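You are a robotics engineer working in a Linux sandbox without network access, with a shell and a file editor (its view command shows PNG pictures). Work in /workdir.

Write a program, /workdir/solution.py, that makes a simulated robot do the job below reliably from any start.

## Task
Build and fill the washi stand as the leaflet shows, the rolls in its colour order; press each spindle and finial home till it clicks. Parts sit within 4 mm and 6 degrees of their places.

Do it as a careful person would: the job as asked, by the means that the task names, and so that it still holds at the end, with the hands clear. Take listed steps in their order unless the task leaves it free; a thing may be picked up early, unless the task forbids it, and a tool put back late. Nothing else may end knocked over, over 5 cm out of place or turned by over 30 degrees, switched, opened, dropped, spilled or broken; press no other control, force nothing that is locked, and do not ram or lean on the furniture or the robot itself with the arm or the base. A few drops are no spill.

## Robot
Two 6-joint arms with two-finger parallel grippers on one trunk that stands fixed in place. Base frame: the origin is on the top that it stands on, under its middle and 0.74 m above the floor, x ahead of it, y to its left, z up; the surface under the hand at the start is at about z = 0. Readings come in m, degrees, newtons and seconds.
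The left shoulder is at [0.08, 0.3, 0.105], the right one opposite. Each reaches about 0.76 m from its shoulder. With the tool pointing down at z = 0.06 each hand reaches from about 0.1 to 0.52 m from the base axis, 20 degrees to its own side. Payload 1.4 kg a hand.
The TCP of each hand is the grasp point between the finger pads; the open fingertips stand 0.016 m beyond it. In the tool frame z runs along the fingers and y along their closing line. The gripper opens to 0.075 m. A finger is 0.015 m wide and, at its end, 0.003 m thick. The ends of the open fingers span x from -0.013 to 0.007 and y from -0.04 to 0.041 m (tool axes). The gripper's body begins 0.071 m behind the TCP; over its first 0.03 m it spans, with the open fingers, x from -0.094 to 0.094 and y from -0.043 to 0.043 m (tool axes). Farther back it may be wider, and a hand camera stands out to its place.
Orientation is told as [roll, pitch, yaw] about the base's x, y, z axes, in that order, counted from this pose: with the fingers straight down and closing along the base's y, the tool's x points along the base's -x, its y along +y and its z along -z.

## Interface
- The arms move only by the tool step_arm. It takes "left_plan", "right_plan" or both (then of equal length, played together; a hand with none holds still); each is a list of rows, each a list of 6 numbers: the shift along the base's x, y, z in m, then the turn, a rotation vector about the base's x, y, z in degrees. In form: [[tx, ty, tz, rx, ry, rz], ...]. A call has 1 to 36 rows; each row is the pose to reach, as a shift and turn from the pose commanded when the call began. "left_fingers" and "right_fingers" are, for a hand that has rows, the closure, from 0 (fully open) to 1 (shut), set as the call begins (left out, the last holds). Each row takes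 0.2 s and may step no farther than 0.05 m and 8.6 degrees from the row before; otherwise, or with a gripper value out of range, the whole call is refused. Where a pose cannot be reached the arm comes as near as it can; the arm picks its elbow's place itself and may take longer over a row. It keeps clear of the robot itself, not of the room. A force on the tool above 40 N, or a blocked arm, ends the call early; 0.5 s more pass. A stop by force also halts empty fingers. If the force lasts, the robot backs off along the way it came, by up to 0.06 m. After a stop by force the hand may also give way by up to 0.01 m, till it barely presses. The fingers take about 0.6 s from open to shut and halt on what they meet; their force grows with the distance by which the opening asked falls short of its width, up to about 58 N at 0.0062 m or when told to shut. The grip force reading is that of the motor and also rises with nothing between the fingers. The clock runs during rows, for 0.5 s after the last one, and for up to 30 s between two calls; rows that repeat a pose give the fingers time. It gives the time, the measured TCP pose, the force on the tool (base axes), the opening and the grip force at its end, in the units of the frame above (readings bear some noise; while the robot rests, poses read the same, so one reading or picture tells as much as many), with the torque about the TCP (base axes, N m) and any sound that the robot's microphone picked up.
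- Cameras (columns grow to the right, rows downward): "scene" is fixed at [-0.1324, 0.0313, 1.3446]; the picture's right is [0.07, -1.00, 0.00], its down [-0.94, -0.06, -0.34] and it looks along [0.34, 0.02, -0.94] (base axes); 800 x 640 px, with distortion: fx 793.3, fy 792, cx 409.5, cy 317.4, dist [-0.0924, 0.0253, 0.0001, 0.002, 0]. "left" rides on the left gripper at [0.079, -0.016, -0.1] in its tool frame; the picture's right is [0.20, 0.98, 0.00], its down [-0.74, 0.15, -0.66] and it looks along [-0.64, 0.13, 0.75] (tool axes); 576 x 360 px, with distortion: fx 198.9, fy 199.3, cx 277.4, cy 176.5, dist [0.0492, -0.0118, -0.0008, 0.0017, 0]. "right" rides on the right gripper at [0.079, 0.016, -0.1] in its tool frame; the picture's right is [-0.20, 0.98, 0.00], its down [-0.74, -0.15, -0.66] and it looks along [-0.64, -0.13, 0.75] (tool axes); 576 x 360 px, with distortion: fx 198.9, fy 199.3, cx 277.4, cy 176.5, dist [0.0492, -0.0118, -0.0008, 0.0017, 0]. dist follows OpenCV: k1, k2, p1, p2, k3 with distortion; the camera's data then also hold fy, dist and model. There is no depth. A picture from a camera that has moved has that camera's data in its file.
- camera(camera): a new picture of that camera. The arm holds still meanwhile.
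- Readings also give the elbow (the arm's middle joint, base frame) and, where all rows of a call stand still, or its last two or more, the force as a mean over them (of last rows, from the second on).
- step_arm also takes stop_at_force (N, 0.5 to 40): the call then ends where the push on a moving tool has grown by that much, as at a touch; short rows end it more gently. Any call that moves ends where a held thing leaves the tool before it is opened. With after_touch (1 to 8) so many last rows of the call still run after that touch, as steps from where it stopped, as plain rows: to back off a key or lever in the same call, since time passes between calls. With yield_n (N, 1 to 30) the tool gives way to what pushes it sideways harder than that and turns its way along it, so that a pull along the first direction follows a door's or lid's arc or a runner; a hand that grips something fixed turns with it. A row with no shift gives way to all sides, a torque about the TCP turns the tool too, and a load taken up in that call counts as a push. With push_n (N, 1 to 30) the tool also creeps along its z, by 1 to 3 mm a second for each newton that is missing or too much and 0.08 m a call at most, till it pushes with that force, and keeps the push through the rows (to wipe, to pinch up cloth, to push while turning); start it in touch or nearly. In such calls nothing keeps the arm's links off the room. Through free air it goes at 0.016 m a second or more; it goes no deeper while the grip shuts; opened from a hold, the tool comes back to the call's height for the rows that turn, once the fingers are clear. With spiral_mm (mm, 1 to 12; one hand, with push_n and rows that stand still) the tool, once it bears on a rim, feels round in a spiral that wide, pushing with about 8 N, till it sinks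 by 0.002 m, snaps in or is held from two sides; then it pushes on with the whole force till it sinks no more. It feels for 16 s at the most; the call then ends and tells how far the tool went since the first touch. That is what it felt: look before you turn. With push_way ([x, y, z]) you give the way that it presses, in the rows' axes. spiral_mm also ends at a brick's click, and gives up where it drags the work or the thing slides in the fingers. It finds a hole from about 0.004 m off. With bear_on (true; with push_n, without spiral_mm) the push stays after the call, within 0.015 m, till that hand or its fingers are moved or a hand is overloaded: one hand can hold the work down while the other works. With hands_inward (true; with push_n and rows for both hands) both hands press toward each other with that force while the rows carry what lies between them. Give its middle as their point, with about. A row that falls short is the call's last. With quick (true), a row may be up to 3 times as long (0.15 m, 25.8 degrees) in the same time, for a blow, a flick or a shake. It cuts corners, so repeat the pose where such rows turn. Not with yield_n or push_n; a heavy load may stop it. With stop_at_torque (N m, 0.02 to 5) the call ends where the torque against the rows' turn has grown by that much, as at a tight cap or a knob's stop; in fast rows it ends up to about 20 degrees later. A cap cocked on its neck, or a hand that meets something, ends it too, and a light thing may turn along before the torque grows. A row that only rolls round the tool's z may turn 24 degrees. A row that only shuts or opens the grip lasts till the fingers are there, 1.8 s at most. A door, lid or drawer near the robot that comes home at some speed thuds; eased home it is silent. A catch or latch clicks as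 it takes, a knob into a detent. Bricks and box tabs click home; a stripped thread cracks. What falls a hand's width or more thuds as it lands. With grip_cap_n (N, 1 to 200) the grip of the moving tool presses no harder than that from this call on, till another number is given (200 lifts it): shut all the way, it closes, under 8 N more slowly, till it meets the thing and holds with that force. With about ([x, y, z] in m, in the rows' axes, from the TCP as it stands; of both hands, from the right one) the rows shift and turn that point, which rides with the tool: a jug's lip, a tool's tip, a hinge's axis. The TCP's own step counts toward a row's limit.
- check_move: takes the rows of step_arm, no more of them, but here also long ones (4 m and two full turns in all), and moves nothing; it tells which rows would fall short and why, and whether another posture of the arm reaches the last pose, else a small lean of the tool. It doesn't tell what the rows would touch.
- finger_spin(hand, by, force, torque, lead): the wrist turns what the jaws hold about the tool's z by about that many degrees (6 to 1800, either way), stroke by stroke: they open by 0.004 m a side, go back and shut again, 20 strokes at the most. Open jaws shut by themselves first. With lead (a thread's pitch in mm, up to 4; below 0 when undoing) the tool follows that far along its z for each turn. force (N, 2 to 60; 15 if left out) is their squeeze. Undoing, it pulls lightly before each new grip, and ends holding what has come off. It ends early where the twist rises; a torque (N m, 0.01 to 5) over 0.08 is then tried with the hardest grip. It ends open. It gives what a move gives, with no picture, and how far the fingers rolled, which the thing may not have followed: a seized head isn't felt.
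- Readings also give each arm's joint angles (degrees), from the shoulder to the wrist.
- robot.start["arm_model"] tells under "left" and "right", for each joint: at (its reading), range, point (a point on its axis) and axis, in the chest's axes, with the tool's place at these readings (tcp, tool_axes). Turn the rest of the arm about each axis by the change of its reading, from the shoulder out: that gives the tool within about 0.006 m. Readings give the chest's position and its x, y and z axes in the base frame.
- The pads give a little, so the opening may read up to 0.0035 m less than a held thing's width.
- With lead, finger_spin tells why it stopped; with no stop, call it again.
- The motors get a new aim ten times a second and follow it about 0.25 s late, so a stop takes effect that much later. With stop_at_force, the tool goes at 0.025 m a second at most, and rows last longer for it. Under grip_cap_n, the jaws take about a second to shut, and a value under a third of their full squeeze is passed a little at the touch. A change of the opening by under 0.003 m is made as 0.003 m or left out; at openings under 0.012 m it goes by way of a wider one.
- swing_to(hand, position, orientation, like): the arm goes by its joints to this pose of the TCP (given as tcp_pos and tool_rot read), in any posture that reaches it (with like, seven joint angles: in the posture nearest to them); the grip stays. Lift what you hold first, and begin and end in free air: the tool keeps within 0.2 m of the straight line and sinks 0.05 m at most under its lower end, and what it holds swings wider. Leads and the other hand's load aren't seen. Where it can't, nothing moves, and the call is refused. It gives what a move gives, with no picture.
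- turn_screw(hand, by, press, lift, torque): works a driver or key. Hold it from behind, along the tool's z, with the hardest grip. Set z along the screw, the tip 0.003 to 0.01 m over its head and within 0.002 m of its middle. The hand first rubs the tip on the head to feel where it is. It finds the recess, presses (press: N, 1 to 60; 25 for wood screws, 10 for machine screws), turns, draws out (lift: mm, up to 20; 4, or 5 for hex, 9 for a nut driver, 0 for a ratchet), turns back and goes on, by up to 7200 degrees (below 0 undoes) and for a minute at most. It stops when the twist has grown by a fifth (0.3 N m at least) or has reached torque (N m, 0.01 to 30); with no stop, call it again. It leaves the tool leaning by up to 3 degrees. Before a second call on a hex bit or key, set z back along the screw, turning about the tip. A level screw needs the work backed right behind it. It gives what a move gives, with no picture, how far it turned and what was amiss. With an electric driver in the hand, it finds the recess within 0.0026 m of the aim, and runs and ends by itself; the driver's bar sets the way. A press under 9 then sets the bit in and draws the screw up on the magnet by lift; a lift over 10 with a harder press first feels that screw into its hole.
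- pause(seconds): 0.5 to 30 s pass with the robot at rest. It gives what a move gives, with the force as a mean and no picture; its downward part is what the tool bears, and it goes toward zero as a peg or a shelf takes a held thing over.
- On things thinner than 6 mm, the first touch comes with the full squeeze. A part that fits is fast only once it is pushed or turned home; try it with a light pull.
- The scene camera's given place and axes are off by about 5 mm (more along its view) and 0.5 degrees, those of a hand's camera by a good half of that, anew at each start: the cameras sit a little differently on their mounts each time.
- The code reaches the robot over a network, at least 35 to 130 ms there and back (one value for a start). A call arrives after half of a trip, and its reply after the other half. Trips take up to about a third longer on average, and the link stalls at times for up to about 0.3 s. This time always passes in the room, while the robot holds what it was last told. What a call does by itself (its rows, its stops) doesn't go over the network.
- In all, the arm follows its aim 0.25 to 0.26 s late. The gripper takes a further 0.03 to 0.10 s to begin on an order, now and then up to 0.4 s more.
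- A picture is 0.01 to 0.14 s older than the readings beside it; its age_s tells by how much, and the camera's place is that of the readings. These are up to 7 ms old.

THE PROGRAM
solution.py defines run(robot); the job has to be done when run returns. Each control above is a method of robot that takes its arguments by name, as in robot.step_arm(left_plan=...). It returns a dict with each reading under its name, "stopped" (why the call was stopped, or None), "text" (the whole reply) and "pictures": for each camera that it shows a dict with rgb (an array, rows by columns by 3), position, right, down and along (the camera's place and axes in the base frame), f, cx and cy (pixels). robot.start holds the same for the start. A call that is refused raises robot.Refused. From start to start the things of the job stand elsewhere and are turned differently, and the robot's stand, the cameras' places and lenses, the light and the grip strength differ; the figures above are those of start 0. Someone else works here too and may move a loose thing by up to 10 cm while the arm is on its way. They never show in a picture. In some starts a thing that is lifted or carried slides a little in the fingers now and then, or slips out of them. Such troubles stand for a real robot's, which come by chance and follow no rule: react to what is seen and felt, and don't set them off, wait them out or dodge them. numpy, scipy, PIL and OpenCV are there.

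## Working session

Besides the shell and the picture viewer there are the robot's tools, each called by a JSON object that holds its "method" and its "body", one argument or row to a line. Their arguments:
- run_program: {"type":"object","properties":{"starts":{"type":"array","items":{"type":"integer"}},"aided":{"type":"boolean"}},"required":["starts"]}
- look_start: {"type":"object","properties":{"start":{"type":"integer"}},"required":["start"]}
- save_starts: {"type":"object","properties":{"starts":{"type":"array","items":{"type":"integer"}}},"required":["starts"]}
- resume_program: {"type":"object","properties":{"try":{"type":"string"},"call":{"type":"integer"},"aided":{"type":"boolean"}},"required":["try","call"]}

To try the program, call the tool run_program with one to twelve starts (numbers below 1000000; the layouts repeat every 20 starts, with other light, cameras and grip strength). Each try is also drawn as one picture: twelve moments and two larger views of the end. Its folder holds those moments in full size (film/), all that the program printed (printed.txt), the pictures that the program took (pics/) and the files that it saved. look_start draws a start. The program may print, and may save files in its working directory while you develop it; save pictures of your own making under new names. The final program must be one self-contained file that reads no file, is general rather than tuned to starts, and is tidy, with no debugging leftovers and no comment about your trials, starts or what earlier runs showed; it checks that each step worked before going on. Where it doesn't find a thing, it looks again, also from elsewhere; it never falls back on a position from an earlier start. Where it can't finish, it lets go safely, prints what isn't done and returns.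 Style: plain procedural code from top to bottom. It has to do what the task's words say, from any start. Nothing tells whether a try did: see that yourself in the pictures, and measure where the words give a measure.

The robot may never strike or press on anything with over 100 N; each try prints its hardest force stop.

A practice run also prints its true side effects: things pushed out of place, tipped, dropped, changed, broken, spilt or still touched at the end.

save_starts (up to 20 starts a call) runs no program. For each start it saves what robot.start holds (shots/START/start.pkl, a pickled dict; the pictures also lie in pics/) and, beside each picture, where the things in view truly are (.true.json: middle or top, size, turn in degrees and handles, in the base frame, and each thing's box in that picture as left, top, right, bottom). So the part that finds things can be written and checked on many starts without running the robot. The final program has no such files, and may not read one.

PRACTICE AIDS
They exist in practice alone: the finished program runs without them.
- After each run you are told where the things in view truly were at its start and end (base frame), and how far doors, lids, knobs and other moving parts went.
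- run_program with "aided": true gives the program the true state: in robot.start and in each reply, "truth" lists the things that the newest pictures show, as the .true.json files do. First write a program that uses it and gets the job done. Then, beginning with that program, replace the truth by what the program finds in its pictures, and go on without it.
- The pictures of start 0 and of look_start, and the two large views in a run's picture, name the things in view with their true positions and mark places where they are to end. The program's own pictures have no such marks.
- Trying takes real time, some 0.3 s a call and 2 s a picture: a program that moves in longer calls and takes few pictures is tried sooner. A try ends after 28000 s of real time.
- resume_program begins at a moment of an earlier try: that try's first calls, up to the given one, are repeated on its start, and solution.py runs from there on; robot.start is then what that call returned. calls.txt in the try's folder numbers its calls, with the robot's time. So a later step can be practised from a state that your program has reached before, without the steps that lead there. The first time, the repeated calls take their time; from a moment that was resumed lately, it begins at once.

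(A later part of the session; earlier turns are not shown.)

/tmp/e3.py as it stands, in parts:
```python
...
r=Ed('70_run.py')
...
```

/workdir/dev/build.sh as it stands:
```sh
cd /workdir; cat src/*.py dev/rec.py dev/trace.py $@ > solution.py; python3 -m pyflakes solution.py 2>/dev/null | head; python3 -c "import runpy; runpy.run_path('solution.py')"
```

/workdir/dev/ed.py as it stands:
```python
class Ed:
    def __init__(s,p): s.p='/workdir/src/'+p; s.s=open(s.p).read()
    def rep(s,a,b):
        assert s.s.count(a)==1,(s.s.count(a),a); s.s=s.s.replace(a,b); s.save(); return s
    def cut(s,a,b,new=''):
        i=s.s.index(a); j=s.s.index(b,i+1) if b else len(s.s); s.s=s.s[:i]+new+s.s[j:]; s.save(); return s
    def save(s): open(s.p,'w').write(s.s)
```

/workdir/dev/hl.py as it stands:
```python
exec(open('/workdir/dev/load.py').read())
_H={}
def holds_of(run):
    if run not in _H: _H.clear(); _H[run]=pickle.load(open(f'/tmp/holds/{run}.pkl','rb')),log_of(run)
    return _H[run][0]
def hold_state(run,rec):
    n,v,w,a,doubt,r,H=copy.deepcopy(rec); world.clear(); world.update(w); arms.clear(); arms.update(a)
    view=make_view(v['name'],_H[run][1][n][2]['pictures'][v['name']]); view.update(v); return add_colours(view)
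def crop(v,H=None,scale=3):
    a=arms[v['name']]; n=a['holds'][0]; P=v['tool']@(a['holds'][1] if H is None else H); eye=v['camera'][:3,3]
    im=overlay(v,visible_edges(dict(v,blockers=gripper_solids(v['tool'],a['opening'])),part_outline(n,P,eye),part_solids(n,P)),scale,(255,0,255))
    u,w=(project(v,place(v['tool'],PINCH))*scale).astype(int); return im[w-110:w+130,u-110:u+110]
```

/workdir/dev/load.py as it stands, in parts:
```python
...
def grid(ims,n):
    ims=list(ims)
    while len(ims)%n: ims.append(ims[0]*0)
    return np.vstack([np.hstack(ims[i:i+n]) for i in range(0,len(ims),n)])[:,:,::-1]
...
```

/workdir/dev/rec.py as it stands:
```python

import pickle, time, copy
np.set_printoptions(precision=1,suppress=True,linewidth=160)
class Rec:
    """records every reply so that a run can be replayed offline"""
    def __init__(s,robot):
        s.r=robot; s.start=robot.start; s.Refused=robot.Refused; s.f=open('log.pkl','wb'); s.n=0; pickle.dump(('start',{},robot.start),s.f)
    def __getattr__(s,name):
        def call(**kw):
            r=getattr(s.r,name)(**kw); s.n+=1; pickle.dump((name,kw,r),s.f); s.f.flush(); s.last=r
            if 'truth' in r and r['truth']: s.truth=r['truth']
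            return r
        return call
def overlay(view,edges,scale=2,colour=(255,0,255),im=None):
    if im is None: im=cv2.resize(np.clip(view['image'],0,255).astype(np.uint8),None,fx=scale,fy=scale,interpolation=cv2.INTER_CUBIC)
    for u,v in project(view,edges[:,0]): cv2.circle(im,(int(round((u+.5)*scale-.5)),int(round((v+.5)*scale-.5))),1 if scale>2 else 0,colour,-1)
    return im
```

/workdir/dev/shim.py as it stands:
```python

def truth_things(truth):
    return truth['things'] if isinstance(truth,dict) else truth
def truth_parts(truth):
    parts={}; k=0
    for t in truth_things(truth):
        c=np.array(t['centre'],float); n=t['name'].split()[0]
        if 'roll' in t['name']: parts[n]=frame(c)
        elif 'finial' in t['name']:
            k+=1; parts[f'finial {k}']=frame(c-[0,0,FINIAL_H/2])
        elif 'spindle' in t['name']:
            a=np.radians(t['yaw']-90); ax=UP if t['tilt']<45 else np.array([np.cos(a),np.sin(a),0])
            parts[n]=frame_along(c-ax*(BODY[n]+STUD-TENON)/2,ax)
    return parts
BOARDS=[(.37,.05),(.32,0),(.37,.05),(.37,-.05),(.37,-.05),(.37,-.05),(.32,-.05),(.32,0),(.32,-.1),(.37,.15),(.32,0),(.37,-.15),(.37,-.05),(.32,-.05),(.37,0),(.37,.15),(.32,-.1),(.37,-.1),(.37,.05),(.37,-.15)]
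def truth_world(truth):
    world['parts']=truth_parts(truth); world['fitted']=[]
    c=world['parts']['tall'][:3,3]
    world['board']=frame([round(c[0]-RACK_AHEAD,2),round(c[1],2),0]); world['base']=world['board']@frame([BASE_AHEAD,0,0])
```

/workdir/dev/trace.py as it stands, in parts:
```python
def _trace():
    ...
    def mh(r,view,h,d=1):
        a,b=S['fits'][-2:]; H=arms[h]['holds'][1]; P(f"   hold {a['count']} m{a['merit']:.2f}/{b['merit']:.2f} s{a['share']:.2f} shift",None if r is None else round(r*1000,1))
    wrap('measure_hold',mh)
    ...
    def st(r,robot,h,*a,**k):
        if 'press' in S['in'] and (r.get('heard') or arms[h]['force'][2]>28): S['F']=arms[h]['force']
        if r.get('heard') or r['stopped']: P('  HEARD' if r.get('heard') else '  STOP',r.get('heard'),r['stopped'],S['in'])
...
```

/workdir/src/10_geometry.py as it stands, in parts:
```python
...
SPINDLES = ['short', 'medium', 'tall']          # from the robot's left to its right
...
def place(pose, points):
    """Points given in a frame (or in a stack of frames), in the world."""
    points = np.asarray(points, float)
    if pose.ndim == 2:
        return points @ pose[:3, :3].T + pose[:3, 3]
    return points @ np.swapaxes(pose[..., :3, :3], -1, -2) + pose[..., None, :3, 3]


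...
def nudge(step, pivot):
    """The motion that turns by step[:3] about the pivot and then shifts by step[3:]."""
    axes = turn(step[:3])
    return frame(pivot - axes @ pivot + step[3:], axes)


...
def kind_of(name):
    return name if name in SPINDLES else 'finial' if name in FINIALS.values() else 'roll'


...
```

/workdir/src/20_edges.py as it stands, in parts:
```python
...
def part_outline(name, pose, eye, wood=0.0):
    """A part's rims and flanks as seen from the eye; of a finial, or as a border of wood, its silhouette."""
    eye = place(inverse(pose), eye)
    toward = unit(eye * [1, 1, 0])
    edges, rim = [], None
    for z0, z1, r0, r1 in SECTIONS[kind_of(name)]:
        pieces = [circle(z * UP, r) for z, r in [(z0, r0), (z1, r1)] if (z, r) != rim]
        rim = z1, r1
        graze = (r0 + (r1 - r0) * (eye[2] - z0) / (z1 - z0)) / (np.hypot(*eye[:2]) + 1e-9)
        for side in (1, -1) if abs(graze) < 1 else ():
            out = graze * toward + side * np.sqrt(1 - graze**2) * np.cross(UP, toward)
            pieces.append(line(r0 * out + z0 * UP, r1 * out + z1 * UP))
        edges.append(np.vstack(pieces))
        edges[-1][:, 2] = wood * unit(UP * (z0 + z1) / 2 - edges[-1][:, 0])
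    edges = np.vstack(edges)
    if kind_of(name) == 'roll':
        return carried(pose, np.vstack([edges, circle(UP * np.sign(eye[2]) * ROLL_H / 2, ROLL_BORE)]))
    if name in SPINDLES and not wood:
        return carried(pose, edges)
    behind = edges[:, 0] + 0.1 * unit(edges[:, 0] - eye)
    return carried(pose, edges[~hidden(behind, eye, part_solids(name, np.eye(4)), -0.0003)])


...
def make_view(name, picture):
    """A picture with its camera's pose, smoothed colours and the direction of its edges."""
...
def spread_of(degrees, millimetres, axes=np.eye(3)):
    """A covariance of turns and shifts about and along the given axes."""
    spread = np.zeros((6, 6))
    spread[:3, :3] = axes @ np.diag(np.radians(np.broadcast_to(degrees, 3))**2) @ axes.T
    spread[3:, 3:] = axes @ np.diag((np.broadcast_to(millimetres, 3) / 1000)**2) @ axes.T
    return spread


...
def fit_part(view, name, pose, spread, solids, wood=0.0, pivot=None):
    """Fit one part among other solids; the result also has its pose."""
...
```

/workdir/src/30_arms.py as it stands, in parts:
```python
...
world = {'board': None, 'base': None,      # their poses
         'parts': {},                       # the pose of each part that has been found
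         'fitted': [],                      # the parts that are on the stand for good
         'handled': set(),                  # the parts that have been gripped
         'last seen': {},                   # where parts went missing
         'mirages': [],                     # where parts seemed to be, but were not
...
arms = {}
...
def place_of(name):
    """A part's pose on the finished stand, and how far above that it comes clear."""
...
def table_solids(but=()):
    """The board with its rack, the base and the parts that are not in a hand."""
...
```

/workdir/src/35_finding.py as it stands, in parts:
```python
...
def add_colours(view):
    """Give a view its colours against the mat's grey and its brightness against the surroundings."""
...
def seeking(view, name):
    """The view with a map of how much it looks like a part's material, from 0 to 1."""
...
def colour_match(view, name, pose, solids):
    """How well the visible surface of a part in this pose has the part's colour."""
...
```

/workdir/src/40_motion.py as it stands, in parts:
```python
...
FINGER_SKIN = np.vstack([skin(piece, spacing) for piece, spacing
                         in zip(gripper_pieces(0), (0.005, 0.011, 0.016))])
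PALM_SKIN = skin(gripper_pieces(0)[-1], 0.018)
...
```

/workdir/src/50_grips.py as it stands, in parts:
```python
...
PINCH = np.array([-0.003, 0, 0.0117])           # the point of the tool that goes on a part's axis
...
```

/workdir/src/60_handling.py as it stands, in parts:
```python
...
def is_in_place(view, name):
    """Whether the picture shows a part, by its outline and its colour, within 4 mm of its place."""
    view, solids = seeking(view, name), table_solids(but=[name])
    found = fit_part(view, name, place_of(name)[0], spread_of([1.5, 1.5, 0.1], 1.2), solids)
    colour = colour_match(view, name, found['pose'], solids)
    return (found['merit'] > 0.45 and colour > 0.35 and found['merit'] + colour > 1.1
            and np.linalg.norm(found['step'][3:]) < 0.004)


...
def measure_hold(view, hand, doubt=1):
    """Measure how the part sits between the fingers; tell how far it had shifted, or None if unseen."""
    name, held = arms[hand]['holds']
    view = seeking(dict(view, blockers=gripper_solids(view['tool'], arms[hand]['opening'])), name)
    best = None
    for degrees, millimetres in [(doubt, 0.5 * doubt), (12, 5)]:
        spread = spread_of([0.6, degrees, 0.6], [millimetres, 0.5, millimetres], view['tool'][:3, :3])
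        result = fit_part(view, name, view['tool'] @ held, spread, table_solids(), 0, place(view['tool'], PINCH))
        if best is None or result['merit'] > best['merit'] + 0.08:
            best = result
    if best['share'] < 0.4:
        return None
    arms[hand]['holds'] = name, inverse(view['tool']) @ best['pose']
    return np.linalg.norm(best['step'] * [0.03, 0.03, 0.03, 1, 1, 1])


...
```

```bash
cd /workdir && export OMP_NUM_THREADS=1 OPENBLAS_NUM_THREADS=1; cat > /tmp/f6.py <<'EOF'
exec(open('/workdir/dev/load.py').read())
exec(open('/workdir/src/20_edges.py').read().replace("if name in SPINDLES and not wood:","if not wood:"))
O=pickle.load(open('/tmp/inplace0.pkl','rb'))+pickle.load(open('/tmp/inplace1.pkl','rb'))
R=[]
for run,pic,n,v,w,a,name,res in O:
    world.clear(); world.update(w); arms.clear(); arms.update(a)
    view=make_view(v['name'],pic); view.update(v); view=seeking(add_colours(view),name); solids=table_solids(but=[name]); row=[]
    for wood in (0,0.01,0.3,0.5):
        f=fit_part(view,name,place_of(name)[0],spread_of([1.5,1.5,0.1],1.2),solids,wood); row.append((f['merit'],f['share'],colour_match(view,name,f['pose'],solids),np.linalg.norm(f['step'][3:])*1000))
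    R.append((res,row))
    if not res or min(r[0] for r in row)<0.5: print(run,n,res,np.round(row,2).tolist())
ok=np.array([r[0] for r in R]); A=np.array([r[1] for r in R]); print(ok.sum(),'min',A[ok].min(0),'\nmean',A[ok].mean(0),'\nmin sum',(A[ok][...,0]+A[ok][...,2]).min(0))
EOF
python3 /tmp/f6.py
```

```text
011_start13 736 True [[0.42, 0.45, 0.36, 1.61], [0.58, 0.46, 0.36, 1.59], [0.47, 0.44, 0.33, 1.2], [0.4, 0.37, 0.35, 0.62]]
011_start13 745 False [[0.43, 0.4, 0.19, 5.14], [0.54, 0.5, 0.33, 1.59], [0.4, 0.48, 0.31, 0.33], [0.35, 0.38, 0.31, 0.14]]
011_start13 747 False [[0.18, 0.46, 0.32, 1.75], [0.37, 0.52, 0.36, 0.44], [0.25, 0.44, 0.36, 0.58], [0.25, 0.44, 0.36, 0.79]]
011_start13 749 False [[0.21, 0.35, 0.3, 2.22], [0.35, 0.45, 0.28, 2.01], [0.29, 0.38, 0.31, 0.51], [0.27, 0.33, 0.31, 0.97]]
014_start12 441 True [[0.47, 0.31, 0.8, 4.0], [0.64, 0.38, 0.91, 3.93], [0.63, 0.41, 0.91, 3.9], [0.6, 0.45, 0.91, 3.81]]
014_start12 443 True [[0.48, 0.34, 0.88, 4.36], [0.67, 0.34, 0.89, 3.84], [0.63, 0.39, 0.88, 3.92], [0.59, 0.35, 0.88, 3.93]]
014_start12 450 True [[0.43, 0.23, 0.83, 3.92], [0.65, 0.45, 0.93, 3.75], [0.63, 0.45, 0.93, 3.7], [0.58, 0.36, 0.93, 3.51]]
014_start12 452 True [[0.48, 0.31, 0.92, 4.05], [0.69, 0.37, 0.93, 3.83], [0.65, 0.35, 0.92, 3.99], [0.61, 0.32, 0.92, 3.88]]
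014_start12 460 True [[0.41, 0.37, 0.89, 3.88], [0.66, 0.38, 0.94, 3.18], [0.64, 0.47, 0.93, 3.43], [0.62, 0.42, 0.93, 3.63]]
014_start12 462 True [[0.45, 0.3, 0.92, 4.08], [0.69, 0.32, 0.92, 3.95], [0.63, 0.37, 0.91, 4.0], [0.6, 0.39, 0.9, 3.91]]
014_start12 470 True [[0.46, 0.4, 0.79, 4.33], [0.67, 0.38, 0.96, 3.29], [0.59, 0.34, 0.96, 2.73], [0.62, 0.46, 0.93, 3.62]]
014_start12 472 True [[0.48, 0.31, 0.9, 4.3], [0.68, 0.28, 0.91, 3.96], [0.64, 0.33, 0.92, 3.88], [0.61, 0.34, 0.91, 4.0]]
016_start39 494 False [[0.39, 0.42, 0.37, 2.71], [0.62, 0.49, 0.36, 2.52], [0.46, 0.53, 0.29, 0.95], [0.41, 0.42, 0.31, 1.01]]
016_start39 496 False [[0.54, 0.45, 0.23, 6.1], [0.59, 0.63, 0.33, 0.86], [0.49, 0.65, 0.34, 1.1], [0.44, 0.5, 0.35, 1.15]]
016_start39 498 False [[0.56, 0.46, 0.22, 5.4], [0.54, 0.44, 0.34, 2.31], [0.48, 0.42, 0.29, 0.77], [0.45, 0.33, 0.29, 0.82]]
016_start39 500 False [[0.29, 0.17, 0.39, 4.11], [0.4, 0.45, 0.41, 2.5], [0.25, 0.31, 0.3, 0.77], [0.32, 0.31, 0.3, 1.04]]
45 min [[0.41 0.23 0.36 0.42]
 [0.58 0.28 0.36 0.34]
 [0.47 0.29 0.33 0.15]
 [0.4  0.32 0.35 0.19]] 
mean [[0.67 0.61 0.85 1.67]
 [0.84 0.68 0.86 1.51]
 [0.79 0.72 0.86 1.36]
 [0.77 0.71 0.86 1.34]] 
min sum [0.77 0.94 0.8  0.75]
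```

```bash
cd /workdir && export OMP_NUM_THREADS=1 OPENBLAS_NUM_THREADS=1; cat > /tmp/e4.py <<'EOF'
import sys; sys.path.insert(0,'/workdir/dev')
from ed import Ed
e=Ed('20_edges.py')
e.rep('''"""A part's rims and flanks as seen from the eye; of a finial, or as a border of wood, its silhouette."""''','''"""A part's rims and flanks as seen from the eye or, as a border of wood, its silhouette."""''')
e.rep("if name in SPINDLES and not wood:","if not wood:")
h=Ed('60_handling.py')
h.rep('''    found = fit_part(view, name, place_of(name)[0], spread_of([1.5, 1.5, 0.1], 1.2), solids)
''','''    found = fit_part(view, name, place_of(name)[0], spread_of([1.5, 1.5, 0.1], 1.2), solids,
                     0.5 * (kind_of(name) == 'finial'))
''')
h.cut('''    best = None
    for degrees''','''    if best['share'] < 0.4:''','''    fits = []
    for degrees, millimetres, bonus in [(doubt, 0.5 * doubt, 0.22), (6, 3, 0), (12, 5, 0)]:
        spread = spread_of([0.6, degrees, 0.6], [millimetres, 0.5, millimetres], view['tool'][:3, :3])
        found = fit_part(view, name, view['tool'] @ held, spread, table_solids(),
                         pivot=place(view['tool'], PINCH))
        colour = colour_match(view, name, found['pose'], table_solids())
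        fits.append(dict(found, worth=found['merit'] + found['share'] + colour + bonus))
    best = max(fits, key=lambda found: found['worth'])
''')
Ed('40_motion.py').rep("(0.005, 0.011, 0.016))])","(0.005, 0.007, 0.011))])")
EOF
python3 /tmp/e4.py; sed -i "s/a,b=S\['fits'\]\[-2:\]; H/a,_,b=S['fits'][-3:]; H/" dev/trace.py; cat > /tmp/f7.py <<'EOF'
exec(open('/workdir/dev/hl.py').read())
rng=np.random.default_rng(0); st={}
for run in sys.argv[1:]:
    prev=None; line_=[]
    for rec in holds_of(run):
        hand=rec[1]['name']; nm=rec[3][hand]['holds'][0]; v=hold_state(run,rec)
        if rec[4]==1 and prev is not None: arms[hand]['holds']=nm,prev
        r=measure_hold(v,hand,rec[4]); prev=arms[hand]['holds'][1]
        d=np.linalg.norm((prev-rec[6])[:3,3])*1000
        if r is None or r>(0.005 if rec[4]>1 else 0.002) or d>2.5: line_.append(f"{nm}@{rec[0]}{'*' if rec[4]>1 else ''}:{-1 if r is None else r*1000:.1f}/d{d:.1f}")
        a=rng.uniform(0,6.28); d=rng.uniform(0.003,0.007)
        arms[hand]['holds']=nm,nudge(np.r_[0,rng.uniform(-1,1)*0.15,0,d*np.cos(a),0,d*np.sin(a)],PINCH)@prev
        r=measure_hold(v,hand,1); k='spindle' if nm in SPINDLES else kind_of(nm)
        st.setdefault(k,[]).append(2 if r is None else int(np.linalg.norm((arms[hand]['holds'][1]-prev)[:3,3])>0.0025))
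    print(run,' '.join(line_))
print({k:np.bincount(v,minlength=3).tolist() for k,v in st.items()},len(FINGER_SKIN))
EOF
python3 /tmp/f7.py 011_start13 013_start3 013_start9 014_start12 & python3 /tmp/f7.py 014_start16 014_start18 016_start12 016_start39; wait
```

```text
014_start16 green@284:6.6/d0.4
014_start18 
016_start12 purple@345*:5.8/d0.0 purple@347:2.0/d0.0 black@370:3.6/d0.0 finial 2@465:0.2/d8.3 finial 2@468:0.2/d8.6 finial 2@476:0.2/d7.9
016_start39 finial 1@480:0.3/d10.6 finial 1@482:0.2/d10.8 finial 1@486:0.2/d11.1
{'spindle': [48, 2, 0], 'roll': [73, 5, 0], 'finial': [28, 10, 1]} 163
011_start13 yellow@328*:5.5/d0.0 black@453*:7.5/d0.0 finial 2@556*:9.8/d3.2 finial 2@558:3.5/d3.0 finial 2@563:0.2/d3.0 finial 2@571:0.2/d3.0 finial 2@582:0.2/d3.0 finial 2@591:0.1/d3.1 finial 2@602:0.2/d3.1 finial 2@612:0.1/d3.1 finial 2@620:0.1/d3.2 finial 2@628:0.2/d3.1 finial 2@636:0.1/d3.2 finial 2@647:0.5/d3.2 finial 2@656:9.4/d4.0 finial 2@658:0.3/d4.1 finial 2@665:0.3/d4.2 finial 2@676:0.2/d4.3 finial 2@685:0.1/d4.3 finial 2@695:0.2/d4.4 finial 2@724:5.7/d9.3 finial 2@727:0.4/d9.3 finial 2@765:6.9/d6.0 finial 2@769:0.1/d6.1
013_start3 finial 3@490:0.1/d2.8
013_start9 green@286:3.7/d3.4 white@391:2.1/d0.0 finial 3@476:0.4/d3.2 finial 3@478:0.3/d3.2 finial 3@489:0.3/d3.5 finial 3@498:0.2/d3.4 finial 3@506:0.1/d3.3 finial 3@516:0.3/d3.6 finial 3@525:0.2/d3.6
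014_start12 tall@134*:17.6/d0.0 purple@332*:5.8/d0.0 finial 1@400:0.2/d5.4 finial 1@403:0.3/d5.6 finial 1@411:0.2/d5.6 finial 1@422:0.2/d5.4
{'spindle': [42, 2, 0], 'roll': [75, 5, 0], 'finial': [35, 24, 3]} 163
```

```bash
cd /workdir && export OMP_NUM_THREADS=1 OPENBLAS_NUM_THREADS=1; cat > /tmp/f8.py <<'EOF'
exec(open('/workdir/dev/hl.py').read())
ims=[]
for run,ns in [('011_start13',(556,558,717,724,763,765)),('013_start9',(284,286,391)),('016_start12',(368,370))]:
    prev=None
    for rec in holds_of(run):
        hand=rec[1]['name']; nm=rec[3][hand]['holds'][0]
        if not min(abs(rec[0]-n) for n in ns)<25: prev=None; continue
        v=hold_state(run,rec)
        if rec[4]==1 and prev is not None: arms[hand]['holds']=nm,prev
        r=measure_hold(v,hand,rec[4]); prev=arms[hand]['holds'][1]
        if rec[0] in ns: im=crop(v).copy(); cv2.putText(im,f'{run[-2:]} {rec[0]}',(3,15),0,0.5,(255,255,0),1); ims.append(im)
cv2.imwrite('/tmp/a.png',grid(ims,6))
EOF
python3 /tmp/f8.py
```

```text
(no output)
```

View /tmp/a.png

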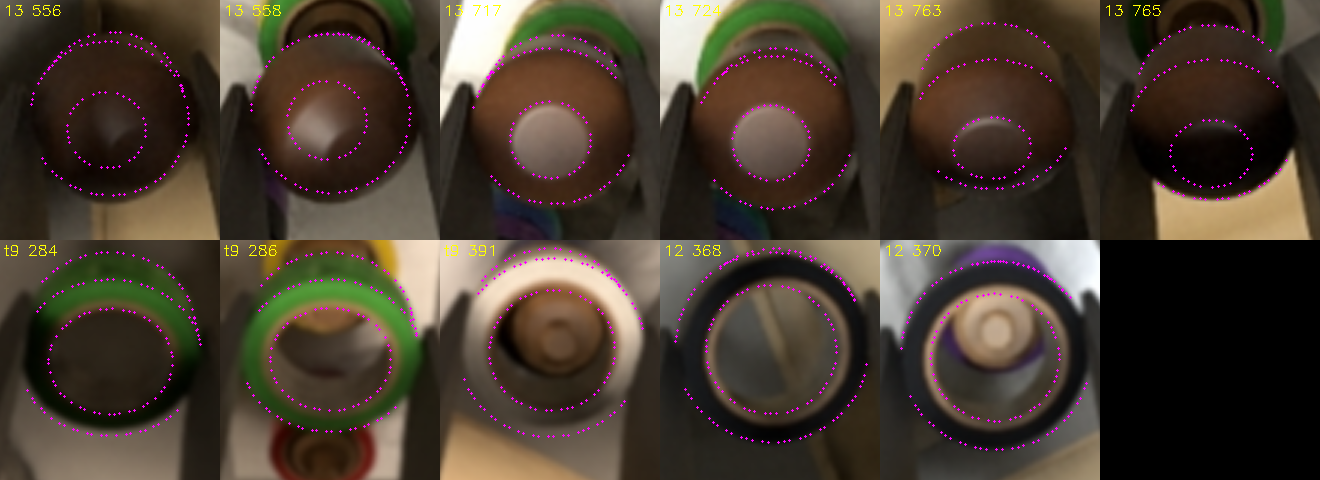

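```bash
cd /workdir && bash dev/build.sh && cp solution.py /tmp/sol_017.py; df -h /workdir | tail -1; du -sh runs
```

```text
/dev/vda        252G  5.7G   76G   8% /
3.7G	runs
```

{"method": "run_program", "body": {
  "starts": [40,41,53,56,57,58,47,51]
}}

```text
start 40: the program ran to its end; ended at 861 s after 559 calls; force stops 0; side effects: none; picture: runs/017_start40/film.png
truly, at the start (base frame, m): pink washi roll middle [0.393, 0.138, 0.015], turned 109.0 degrees; red washi roll middle [0.471, 0.395, 0.013], turned 11.0 degrees; orange washi roll middle [0.357, -0.281, 0.015], turned 11.0 degrees; yellow washi roll middle [0.27, 0.222, 0.015], turned 132.0 degrees; green washi roll middle [0.494, -0.128, 0.015], turned -5.0 degrees; teal washi roll middle [0.398, -0.024, 0.015], turned -98.0 degrees; blue washi roll middle [0.196, 0.231, 0.012], turned -16.0 degrees; purple washi roll middle [0.171, -0.037, 0.008], turned -93.0 degrees; black washi roll middle [0.273, -0.295, 0.013], turned 31.0 degrees; white washi roll middle [0.459, 0.241, 0.015], turned -8.0 degrees; short beech spindle middle [0.433, -0.133, 0.02], turned -89.0 degrees; walnut finial middle [0.237, 0.409, 0.012], turned -144.0 degrees; medium beech spindle middle [0.375, 0.254, 0.02], turned -164.0 degrees; walnut finial middle [0.109, -0.116, 0.012], turned 28.0 degrees; tall beech spindle middle [0.475, 0.05, 0.06], turned 90.0 degrees; walnut finial middle [0.37, -0.111, 0.019], turned 83.0 degrees
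truly, at the end (base frame, m): pink washi roll middle [0.296, 0.128, 0.037], turned 101.0 degrees; red washi roll middle [0.294, 0.129, 0.052], turned -49.0 degrees; orange washi roll middle [0.294, 0.049, 0.037], turned 72.0 degrees; yellow washi roll middle [0.294, 0.05, 0.052], turned -117.0 degrees; green washi roll middle [0.295, 0.048, 0.067], turned -99.0 degrees; teal washi roll middle [0.295, -0.027, 0.037], turned -97.0 degrees; blue washi roll middle [0.295, -0.026, 0.052], turned 164.0 degrees; purple washi roll middle [0.295, -0.027, 0.067], turned -83.0 degrees; black washi roll middle [0.295, -0.029, 0.082], turned 151.0 degrees; white washi roll middle [0.295, -0.027, 0.097], turned 82.0 degrees; walnut finial middle [0.295, -0.028, 0.12], turned 86.0 degrees; walnut finial middle [0.295, 0.128, 0.075], turned 79.0 degrees; tall beech spindle middle [0.295, -0.028, 0.066], turned 69.0 degrees; walnut finial middle [0.295, 0.05, 0.09], turned 95.0 degrees; folded red t-shirt middle [0.2, -0.687, 0.035], turned -89.0 degrees; marble base middle [0.295, 0.05, 0.018], turned -90.0 degrees
[16] short: it is not where it was
[558] The stand is built and filled.

start 41: the program ran to its end; ended at 873 s after 568 calls; force stops 0; side effects: none; picture: runs/017_start41/film.png
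truly, at the start (base frame, m): pink washi roll middle [0.327, -0.181, 0.015], turned 123.0 degrees; red washi roll middle [0.326, 0.359, 0.011], turned -148.0 degrees; orange washi roll middle [0.142, -0.062, 0.011], turned 66.0 degrees; yellow washi roll middle [0.15, 0.178, 0.012], turned 50.0 degrees; green washi roll middle [0.453, -0.211, 0.015], turned 156.0 degrees; teal washi roll middle [0.376, 0.15, 0.015], turned -29.0 degrees; blue washi roll middle [0.251, 0.355, 0.012], turned 69.0 degrees; purple washi roll middle [0.223, -0.32, 0.015], turned 120.0 degrees; black washi roll middle [0.023, -0.143, 0.008], turned 73.0 degrees; white washi roll middle [0.3, 0.18, 0.015], turned -75.0 degrees; short beech spindle middle [0.466, 0.049, 0.02], turned -19.0 degrees; walnut finial middle [0.436, 0.336, 0.019], turned -36.0 degrees; medium beech spindle middle [0.473, 0.003, 0.02], turned 161.0 degrees; walnut finial middle [0.223, -0.157, 0.019], turned -151.0 degrees; tall beech spindle middle [0.425, 0.0, 0.06], turned 90.0 degrees; walnut finial middle [0.376, -0.029, 0.019], turned 85.0 degrees
truly, at the end (base frame, m): pink washi roll middle [0.245, 0.077, 0.037], turned 24.0 degrees; red washi roll middle [0.246, 0.079, 0.052], turned 100.0 degrees; orange washi roll middle [0.244, 0.001, 0.037], turned -110.0 degrees; yellow washi roll middle [0.245, 0.001, 0.052], turned 0.0 degrees; green washi roll middle [0.245, -0.001, 0.067], turned 61.0 degrees; teal washi roll middle [0.246, -0.077, 0.037], turned 57.0 degrees; blue washi roll middle [0.245, -0.077, 0.052], turned -83.0 degrees; purple washi roll middle [0.244, -0.079, 0.067], turned 52.0 degrees; black washi roll middle [0.246, -0.076, 0.082], turned 64.0 degrees; white washi roll middle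 [0.245, -0.076, 0.097], turned 12.0 degrees; walnut finial middle [0.245, -0.078, 0.12], turned -116.0 degrees; walnut finial middle [0.245, 0.0, 0.09], turned -140.0 degrees; walnut finial middle [0.245, 0.078, 0.075], turned 78.0 degrees; marble base middle [0.245, 0.0, 0.018], turned -90.0 degrees; tape project board middle [0.32, 0.0, 0.012], turned -90.0 degrees; folded red t-shirt middle [0.15, -0.737, 0.035], turned -89.0 degrees
[75] medium: no grip on it is within reach
[224] red: it slipped from the fingers
[567] The stand is built and filled.

start 53: the program ran to its end; ended at 897 s after 584 calls; force stops 0; side effects: none; picture: runs/017_start53/film.png
truly, at the start (base frame, m): pink washi roll middle [0.329, -0.202, 0.015], turned 126.0 degrees; red washi roll middle [0.471, 0.228, 0.015], turned -105.0 degrees; orange washi roll middle [0.339, -0.47, 0.008], turned 28.0 degrees; yellow washi roll middle [0.148, 0.155, 0.012], turned 65.0 degrees; green washi roll middle [0.421, -0.227, 0.015], turned 111.0 degrees; teal washi roll middle [0.347, -0.014, 0.015], turned -121.0 degrees; blue washi roll middle [0.147, 0.243, 0.012], turned 122.0 degrees; purple washi roll middle [0.193, -0.357, 0.015], turned -103.0 degrees; black washi roll middle [0.265, -0.41, 0.011], turned 92.0 degrees; white washi roll middle [0.324, -0.117, 0.015], turned 170.0 degrees; short beech spindle middle [0.439, 0.096, 0.02], turned 155.0 degrees; medium beech spindle middle [0.472, 0.038, 0.02], turned -25.0 degrees; walnut finial middle [0.154, -0.224, 0.017], turned 115.0 degrees; tall beech spindle middle [0.425, -0.05, 0.06], turned 90.0 degrees; walnut finial middle [0.375, 0.06, 0.019], turned 148.0 degrees; tape project board middle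 [0.32, -0.05, 0.012], turned -90.0 degrees
truly, at the end (base frame, m): pink washi roll middle [0.244, 0.027, 0.037], turned 16.0 degrees; red washi roll middle [0.245, 0.028, 0.052], turned 65.0 degrees; orange washi roll middle [0.244, -0.051, 0.037], turned 128.0 degrees; yellow washi roll middle [0.245, -0.049, 0.052], turned 13.0 degrees; green washi roll middle [0.244, -0.05, 0.067], turned 10.0 degrees; teal washi roll middle [0.245, -0.13, 0.037], turned -140.0 degrees; blue washi roll middle [0.246, -0.129, 0.052], turned -16.0 degrees; purple washi roll middle [0.244, -0.127, 0.067], turned 168.0 degrees; black washi roll middle [0.245, -0.127, 0.082], turned -130.0 degrees; white washi roll middle [0.244, -0.129, 0.097], turned 140.0 degrees; walnut finial middle [0.245, -0.05, 0.09], turned -157.0 degrees; walnut finial middle [0.245, 0.028, 0.075], turned 66.0 degrees; tall beech spindle middle [0.245, -0.128, 0.066], turned 52.0 degrees; walnut finial middle [0.245, -0.128, 0.12], turned 122.0 degrees; marble base middle [0.245, -0.05, 0.018], turned -90.0 degrees; tape project board middle [0.32, -0.05, 0.012], turned -90.0 degrees
[477] finial 2: it is not where it was
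[583] The stand is built and filled.

start 56: the program ran to its end; ended at 603 s after 393 calls; force stops 0; side effects: none; picture: runs/017_start56/film.png
truly, at the start (base frame, m): pink washi roll middle [0.364, -0.186, 0.015], turned -105.0 degrees; red washi roll middle [0.145, -0.042, 0.012], turned 133.0 degrees; orange washi roll middle [0.113, -0.19, 0.008], turned -66.0 degrees; yellow washi roll middle [0.152, 0.115, 0.013], turned 69.0 degrees; green washi roll middle [0.451, -0.294, 0.015], turned -77.0 degrees; teal washi roll middle [0.334, -0.028, 0.015], turned -26.0 degrees; blue washi roll middle [0.374, 0.257, 0.011], turned -58.0 degrees; purple washi roll middle [0.214, -0.424, 0.015], turned -78.0 degrees; black washi roll middle [0.036, -0.175, 0.008], turned -8.0 degrees; white washi roll middle [0.334, 0.107, 0.015], turned -163.0 degrees; short beech spindle middle [0.464, -0.062, 0.02], turned 180.0 degrees; walnut finial middle [0.448, 0.253, 0.015], turned -73.0 degrees; medium beech spindle middle [0.394, 0.089, 0.02], turned 171.0 degrees; walnut finial middle [0.292, -0.489, 0.012], turned -148.0 degrees; tall beech spindle middle [0.425, -0.1, 0.06], turned 90.0 degrees; walnut finial middle [0.357, 0.04, 0.019], turned 11.0 degrees
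truly, at the end (base frame, m): pink washi roll middle [0.246, -0.021, 0.037], turned 75.0 degrees; red washi roll middle [0.245, -0.022, 0.052], turned 85.0 degrees; orange washi roll middle [0.245, -0.101, 0.037], turned 65.0 degrees; yellow washi roll middle [0.246, -0.101, 0.052], turned -122.0 degrees; green washi roll middle [0.244, -0.101, 0.067], turned -176.0 degrees; teal washi roll middle [0.246, -0.177, 0.037], turned -66.0 degrees; blue washi roll middle [0.244, -0.177, 0.052], turned -162.0 degrees; purple washi roll middle [0.244, -0.179, 0.067], turned -35.0 degrees; black washi roll middle [0.036, -0.175, 0.008], turned -8.0 degrees; white washi roll middle [0.334, 0.107, 0.015], turned -163.0 degrees; short beech spindle middle [0.245, -0.022, 0.044], turned -170.0 degrees; walnut finial middle [0.448, 0.253, 0.015], turned -73.0 degrees; medium beech spindle middle [0.245, -0.1, 0.051], turned -165.0 degrees; walnut finial middle [0.292, -0.489, 0.012], turned -148.0 degrees; tall beech spindle middle [0.245, -0.178, 0.066], turned 99.0 degrees; walnut finial middle [0.357, 0.04, 0.019], turned 11.0 degrees
[307] blue: it is not where it was
[371] black: the fingers do not get down round it
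[387] black: the fingers do not get down round it
[388] black: the left arm did not get there
[389] black: the left arm did not get there
[390] black: the left arm did not get there
[391] black: the left arm did not get there
[392] black: the left arm did not get there
[392] Stopped: black could not be put in its place. Not done: black, white, finial 1, finial 2, finial 3
[393] The left arm could not be drawn in: the left arm did not get there

start 57: the program ran to its end; ended at 720 s after 498 calls; force stops 0; side effects: none; picture: runs/017_start57/film.png
truly, at the start (base frame, m): pink washi roll middle [0.374, -0.235, 0.015], turned 87.0 degrees; red washi roll middle [0.258, 0.237, 0.015], turned -8.0 degrees; orange washi roll middle [0.203, -0.299, 0.013], turned 165.0 degrees; yellow washi roll middle [0.441, 0.254, 0.012], turned -32.0 degrees; green washi roll middle [0.461, -0.313, 0.015], turned -41.0 degrees; teal washi roll middle [0.493, 0.122, 0.015], turned 43.0 degrees; blue washi roll middle [0.205, 0.003, 0.013], turned 24.0 degrees; purple washi roll middle [0.441, -0.468, 0.008], turned -24.0 degrees; black washi roll middle [0.332, -0.363, 0.015], turned 169.0 degrees; white washi roll middle [0.345, 0.124, 0.015], turned -72.0 degrees; short beech spindle middle [0.363, 0.004, 0.02], turned 148.0 degrees; walnut finial middle [0.506, 0.213, 0.019], turned 118.0 degrees; medium beech spindle middle [0.417, -0.152, 0.02], turned -172.0 degrees; walnut finial middle [0.205, -0.389, 0.017], turned -84.0 degrees; tall beech spindle middle [0.475, -0.1, 0.06], turned 90.0 degrees; walnut finial middle [0.498, -0.248, 0.019], turned 168.0 degrees
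truly, at the end (base frame, m): pink washi roll middle [0.294, -0.023, 0.037], turned 119.0 degrees; red washi roll middle [0.293, -0.021, 0.052], turned 33.0 degrees; orange washi roll middle [0.294, -0.101, 0.037], turned -29.0 degrees; yellow washi roll middle [0.294, -0.099, 0.052], turned -8.0 degrees; green washi roll middle [0.294, -0.099, 0.067], turned -146.0 degrees; teal washi roll middle [0.294, -0.177, 0.037], turned -12.0 degrees; blue washi roll middle [0.294, -0.178, 0.052], turned 45.0 degrees; purple washi roll middle [0.293, -0.178, 0.067], turned 157.0 degrees; black washi roll middle [0.294, -0.178, 0.082], turned -168.0 degrees; white washi roll middle [0.294, -0.179, 0.097], turned 19.0 degrees; short beech spindle middle [0.295, -0.022, 0.044], turned 53.0 degrees; walnut finial middle [0.295, -0.022, 0.075], turned 78.0 degrees; medium beech spindle middle [0.295, -0.1, 0.051], turned -65.0 degrees; walnut finial middle [0.295, -0.178, 0.12], turned -174.0 degrees; tall beech spindle middle [0.295, -0.178, 0.066], turned 79.0 degrees; walnut finial middle [0.295, -0.1, 0.09], turned 58.0 degrees
[497] The stand is built and filled.

start 58: the program ran to its end; ended at 893 s after 596 calls; force stops 0; side effects: none; picture: runs/017_start58/film.png
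truly, at the start (base frame, m): pink washi roll middle [0.35, -0.13, 0.015], turned 164.0 degrees; red washi roll middle [0.538, 0.326, 0.013], turned 133.0 degrees; orange washi roll middle [0.121, -0.106, 0.008], turned -143.0 degrees; yellow washi roll middle [0.204, 0.024, 0.013], turned 92.0 degrees; green washi roll middle [0.474, -0.156, 0.015], turned 90.0 degrees; teal washi roll middle [0.428, 0.209, 0.015], turned -52.0 degrees; blue washi roll middle [0.319, 0.207, 0.015], turned -81.0 degrees; purple washi roll middle [0.172, -0.262, 0.008], turned 117.0 degrees; black washi roll middle [0.259, -0.288, 0.015], turned -58.0 degrees; white washi roll middle [0.391, -0.037, 0.015], turned -90.0 degrees; short beech spindle middle [0.518, 0.141, 0.02], turned -168.0 degrees; walnut finial middle [0.432, 0.312, 0.019], turned 17.0 degrees; medium beech spindle middle [0.448, -0.091, 0.02], turned -167.0 degrees; walnut finial middle [0.338, -0.317, 0.012], turned -78.0 degrees; tall beech spindle middle [0.475, 0.05, 0.06], turned 90.0 degrees; walnut finial middle [0.421, 0.11, 0.019], turned -61.0 degrees
truly, at the end (base frame, m): pink washi roll middle [0.294, 0.127, 0.037], turned -167.0 degrees; red washi roll middle [0.293, 0.128, 0.052], turned 153.0 degrees; orange washi roll middle [0.294, 0.051, 0.037], turned 37.0 degrees; yellow washi roll middle [0.295, 0.048, 0.052], turned 52.0 degrees; green washi roll middle [0.295, 0.048, 0.067], turned -6.0 degrees; teal washi roll middle [0.295, -0.027, 0.037], turned -107.0 degrees; blue washi roll middle [0.295, -0.027, 0.052], turned 11.0 degrees; purple washi roll middle [0.295, -0.028, 0.067], turned 87.0 degrees; black washi roll middle [0.294, -0.029, 0.082], turned -99.0 degrees; white washi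 roll middle [0.294, -0.03, 0.097], turned 149.0 degrees; walnut finial middle [0.295, 0.128, 0.075], turned -174.0 degrees; walnut finial middle [0.295, -0.028, 0.12], turned -11.0 degrees; tall beech spindle middle [0.295, -0.028, 0.066], turned 73.0 degrees; walnut finial middle [0.295, 0.05, 0.09], turned -82.0 degrees; folded red t-shirt middle [0.2, -0.687, 0.035], turned -89.0 degrees; marble base middle [0.295, 0.05, 0.018], turned -90.0 degrees
[212] pink: the fingers did not close on it
[595] The stand is built and filled.

start 47: the program ran to its end; ended at 813 s after 501 calls; force stops 0; side effects: none; picture: runs/017_start47/film.png
truly, at the start (base frame, m): pink washi roll middle [0.353, -0.186, 0.015], turned 173.0 degrees; red washi roll middle [0.411, 0.269, 0.015], turned 73.0 degrees; orange washi roll middle [0.157, -0.153, 0.014], turned 75.0 degrees; yellow washi roll middle [0.257, 0.358, 0.011], turned -163.0 degrees; green washi roll middle [0.433, -0.147, 0.015], turned -36.0 degrees; teal washi roll middle [0.404, 0.16, 0.015], turned 126.0 degrees; blue washi roll middle [0.217, 0.226, 0.015], turned -56.0 degrees; purple washi roll middle [0.157, -0.286, 0.014], turned -133.0 degrees; black washi roll middle [0.301, -0.299, 0.015], turned 63.0 degrees; white washi roll middle [0.345, -0.099, 0.015], turned -178.0 degrees; short beech spindle middle [0.384, 0.096, 0.02], turned -153.0 degrees; walnut finial middle [0.485, 0.312, 0.017], turned -102.0 degrees; medium beech spindle middle [0.321, 0.147, 0.02], turned 138.0 degrees; walnut finial middle [0.304, -0.412, 0.012], turned -44.0 degrees; tall beech spindle middle [0.425, 0.0, 0.06], turned 90.0 degrees; walnut finial middle [0.337, 0.062, 0.019], turned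 -61.0 degrees
truly, at the end (base frame, m): pink washi roll middle [0.245, 0.08, 0.037], turned 73.0 degrees; red washi roll middle [0.245, 0.079, 0.052], turned -120.0 degrees; orange washi roll middle [0.244, 0.002, 0.037], turned -114.0 degrees; yellow washi roll middle [0.246, 0.001, 0.052], turned 58.0 degrees; green washi roll middle [0.244, -0.001, 0.067], turned 3.0 degrees; teal washi roll middle [0.245, -0.076, 0.037], turned 76.0 degrees; blue washi roll middle [0.245, -0.076, 0.052], turned 30.0 degrees; purple washi roll middle [0.247, -0.078, 0.067], turned 55.0 degrees; black washi roll middle [0.244, -0.077, 0.082], turned 123.0 degrees; white washi roll middle [0.245, -0.078, 0.097], turned 61.0 degrees; walnut finial middle [0.245, 0.0, 0.09], turned -170.0 degrees; walnut finial middle [0.245, -0.078, 0.12], turned 47.0 degrees; tall beech spindle middle [0.245, -0.078, 0.066], turned 69.0 degrees; walnut finial middle [0.245, 0.078, 0.075], turned -52.0 degrees; marble base middle [0.245, 0.0, 0.018], turned -90.0 degrees; tape project board middle [0.32, 0.0, 0.012], turned -90.0 degrees
[500] The stand is built and filled.

start 51: the program ran to its end; ended at 1006 s after 626 calls; force stops 0; side effects: none; picture: runs/017_start51/film.png
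truly, at the start (base frame, m): pink washi roll middle [0.382, -0.214, 0.015], turned -153.0 degrees; red washi roll middle [0.365, 0.163, 0.015], turned -22.0 degrees; orange washi roll middle [0.248, -0.321, 0.015], turned 118.0 degrees; yellow washi roll middle [0.227, 0.168, 0.015], turned -16.0 degrees; green washi roll middle [0.371, -0.352, 0.015], turned 8.0 degrees; teal washi roll middle [0.484, 0.067, 0.015], turned 22.0 degrees; blue washi roll middle [0.23, 0.059, 0.015], turned -6.0 degrees; purple washi roll middle [0.423, -0.527, 0.008], turned -24.0 degrees; black washi roll middle [0.262, -0.487, 0.015], turned -100.0 degrees; white washi roll middle [0.378, 0.04, 0.015], turned -63.0 degrees; short beech spindle middle [0.445, -0.323, 0.02], turned -72.0 degrees; walnut finial middle [0.431, 0.189, 0.019], turned 119.0 degrees; medium beech spindle middle [0.429, -0.034, 0.02], turned -176.0 degrees; walnut finial middle [0.371, -0.449, 0.019], turned 175.0 degrees; tall beech spindle middle [0.475, -0.15, 0.06], turned 90.0 degrees; walnut finial middle [0.479, -0.021, 0.019], turned -41.0 degrees
truly, at the end (base frame, m): pink washi roll middle [0.295, -0.073, 0.037], turned -131.0 degrees; red washi roll middle [0.294, -0.072, 0.052], turned 86.0 degrees; orange washi roll middle [0.296, -0.151, 0.037], turned 20.0 degrees; yellow washi roll middle [0.295, -0.149, 0.052], turned 167.0 degrees; green washi roll middle [0.295, -0.15, 0.067], turned 57.0 degrees; teal washi roll middle [0.295, -0.229, 0.037], turned 40.0 degrees; blue washi roll middle [0.294, -0.228, 0.052], turned 68.0 degrees; purple washi roll middle [0.296, -0.227, 0.067], turned 7.0 degrees; black washi roll middle [0.294, -0.229, 0.082], turned -59.0 degrees; white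 washi roll middle [0.297, -0.228, 0.097], turned 140.0 degrees; walnut finial middle [0.296, -0.228, 0.12], turned 47.0 degrees; walnut finial middle [0.295, -0.072, 0.075], turned 95.0 degrees; walnut finial middle [0.295, -0.15, 0.09], turned -80.0 degrees; marble base middle [0.295, -0.15, 0.018], turned -90.0 degrees; tape project board middle [0.37, -0.15, 0.012], turned -90.0 degrees
[60] short: it is not where it was
[115] medium: the fingers do not get down round it
[298] yellow: the fingers do not get down round it
[625] The stand is built and filled.
```

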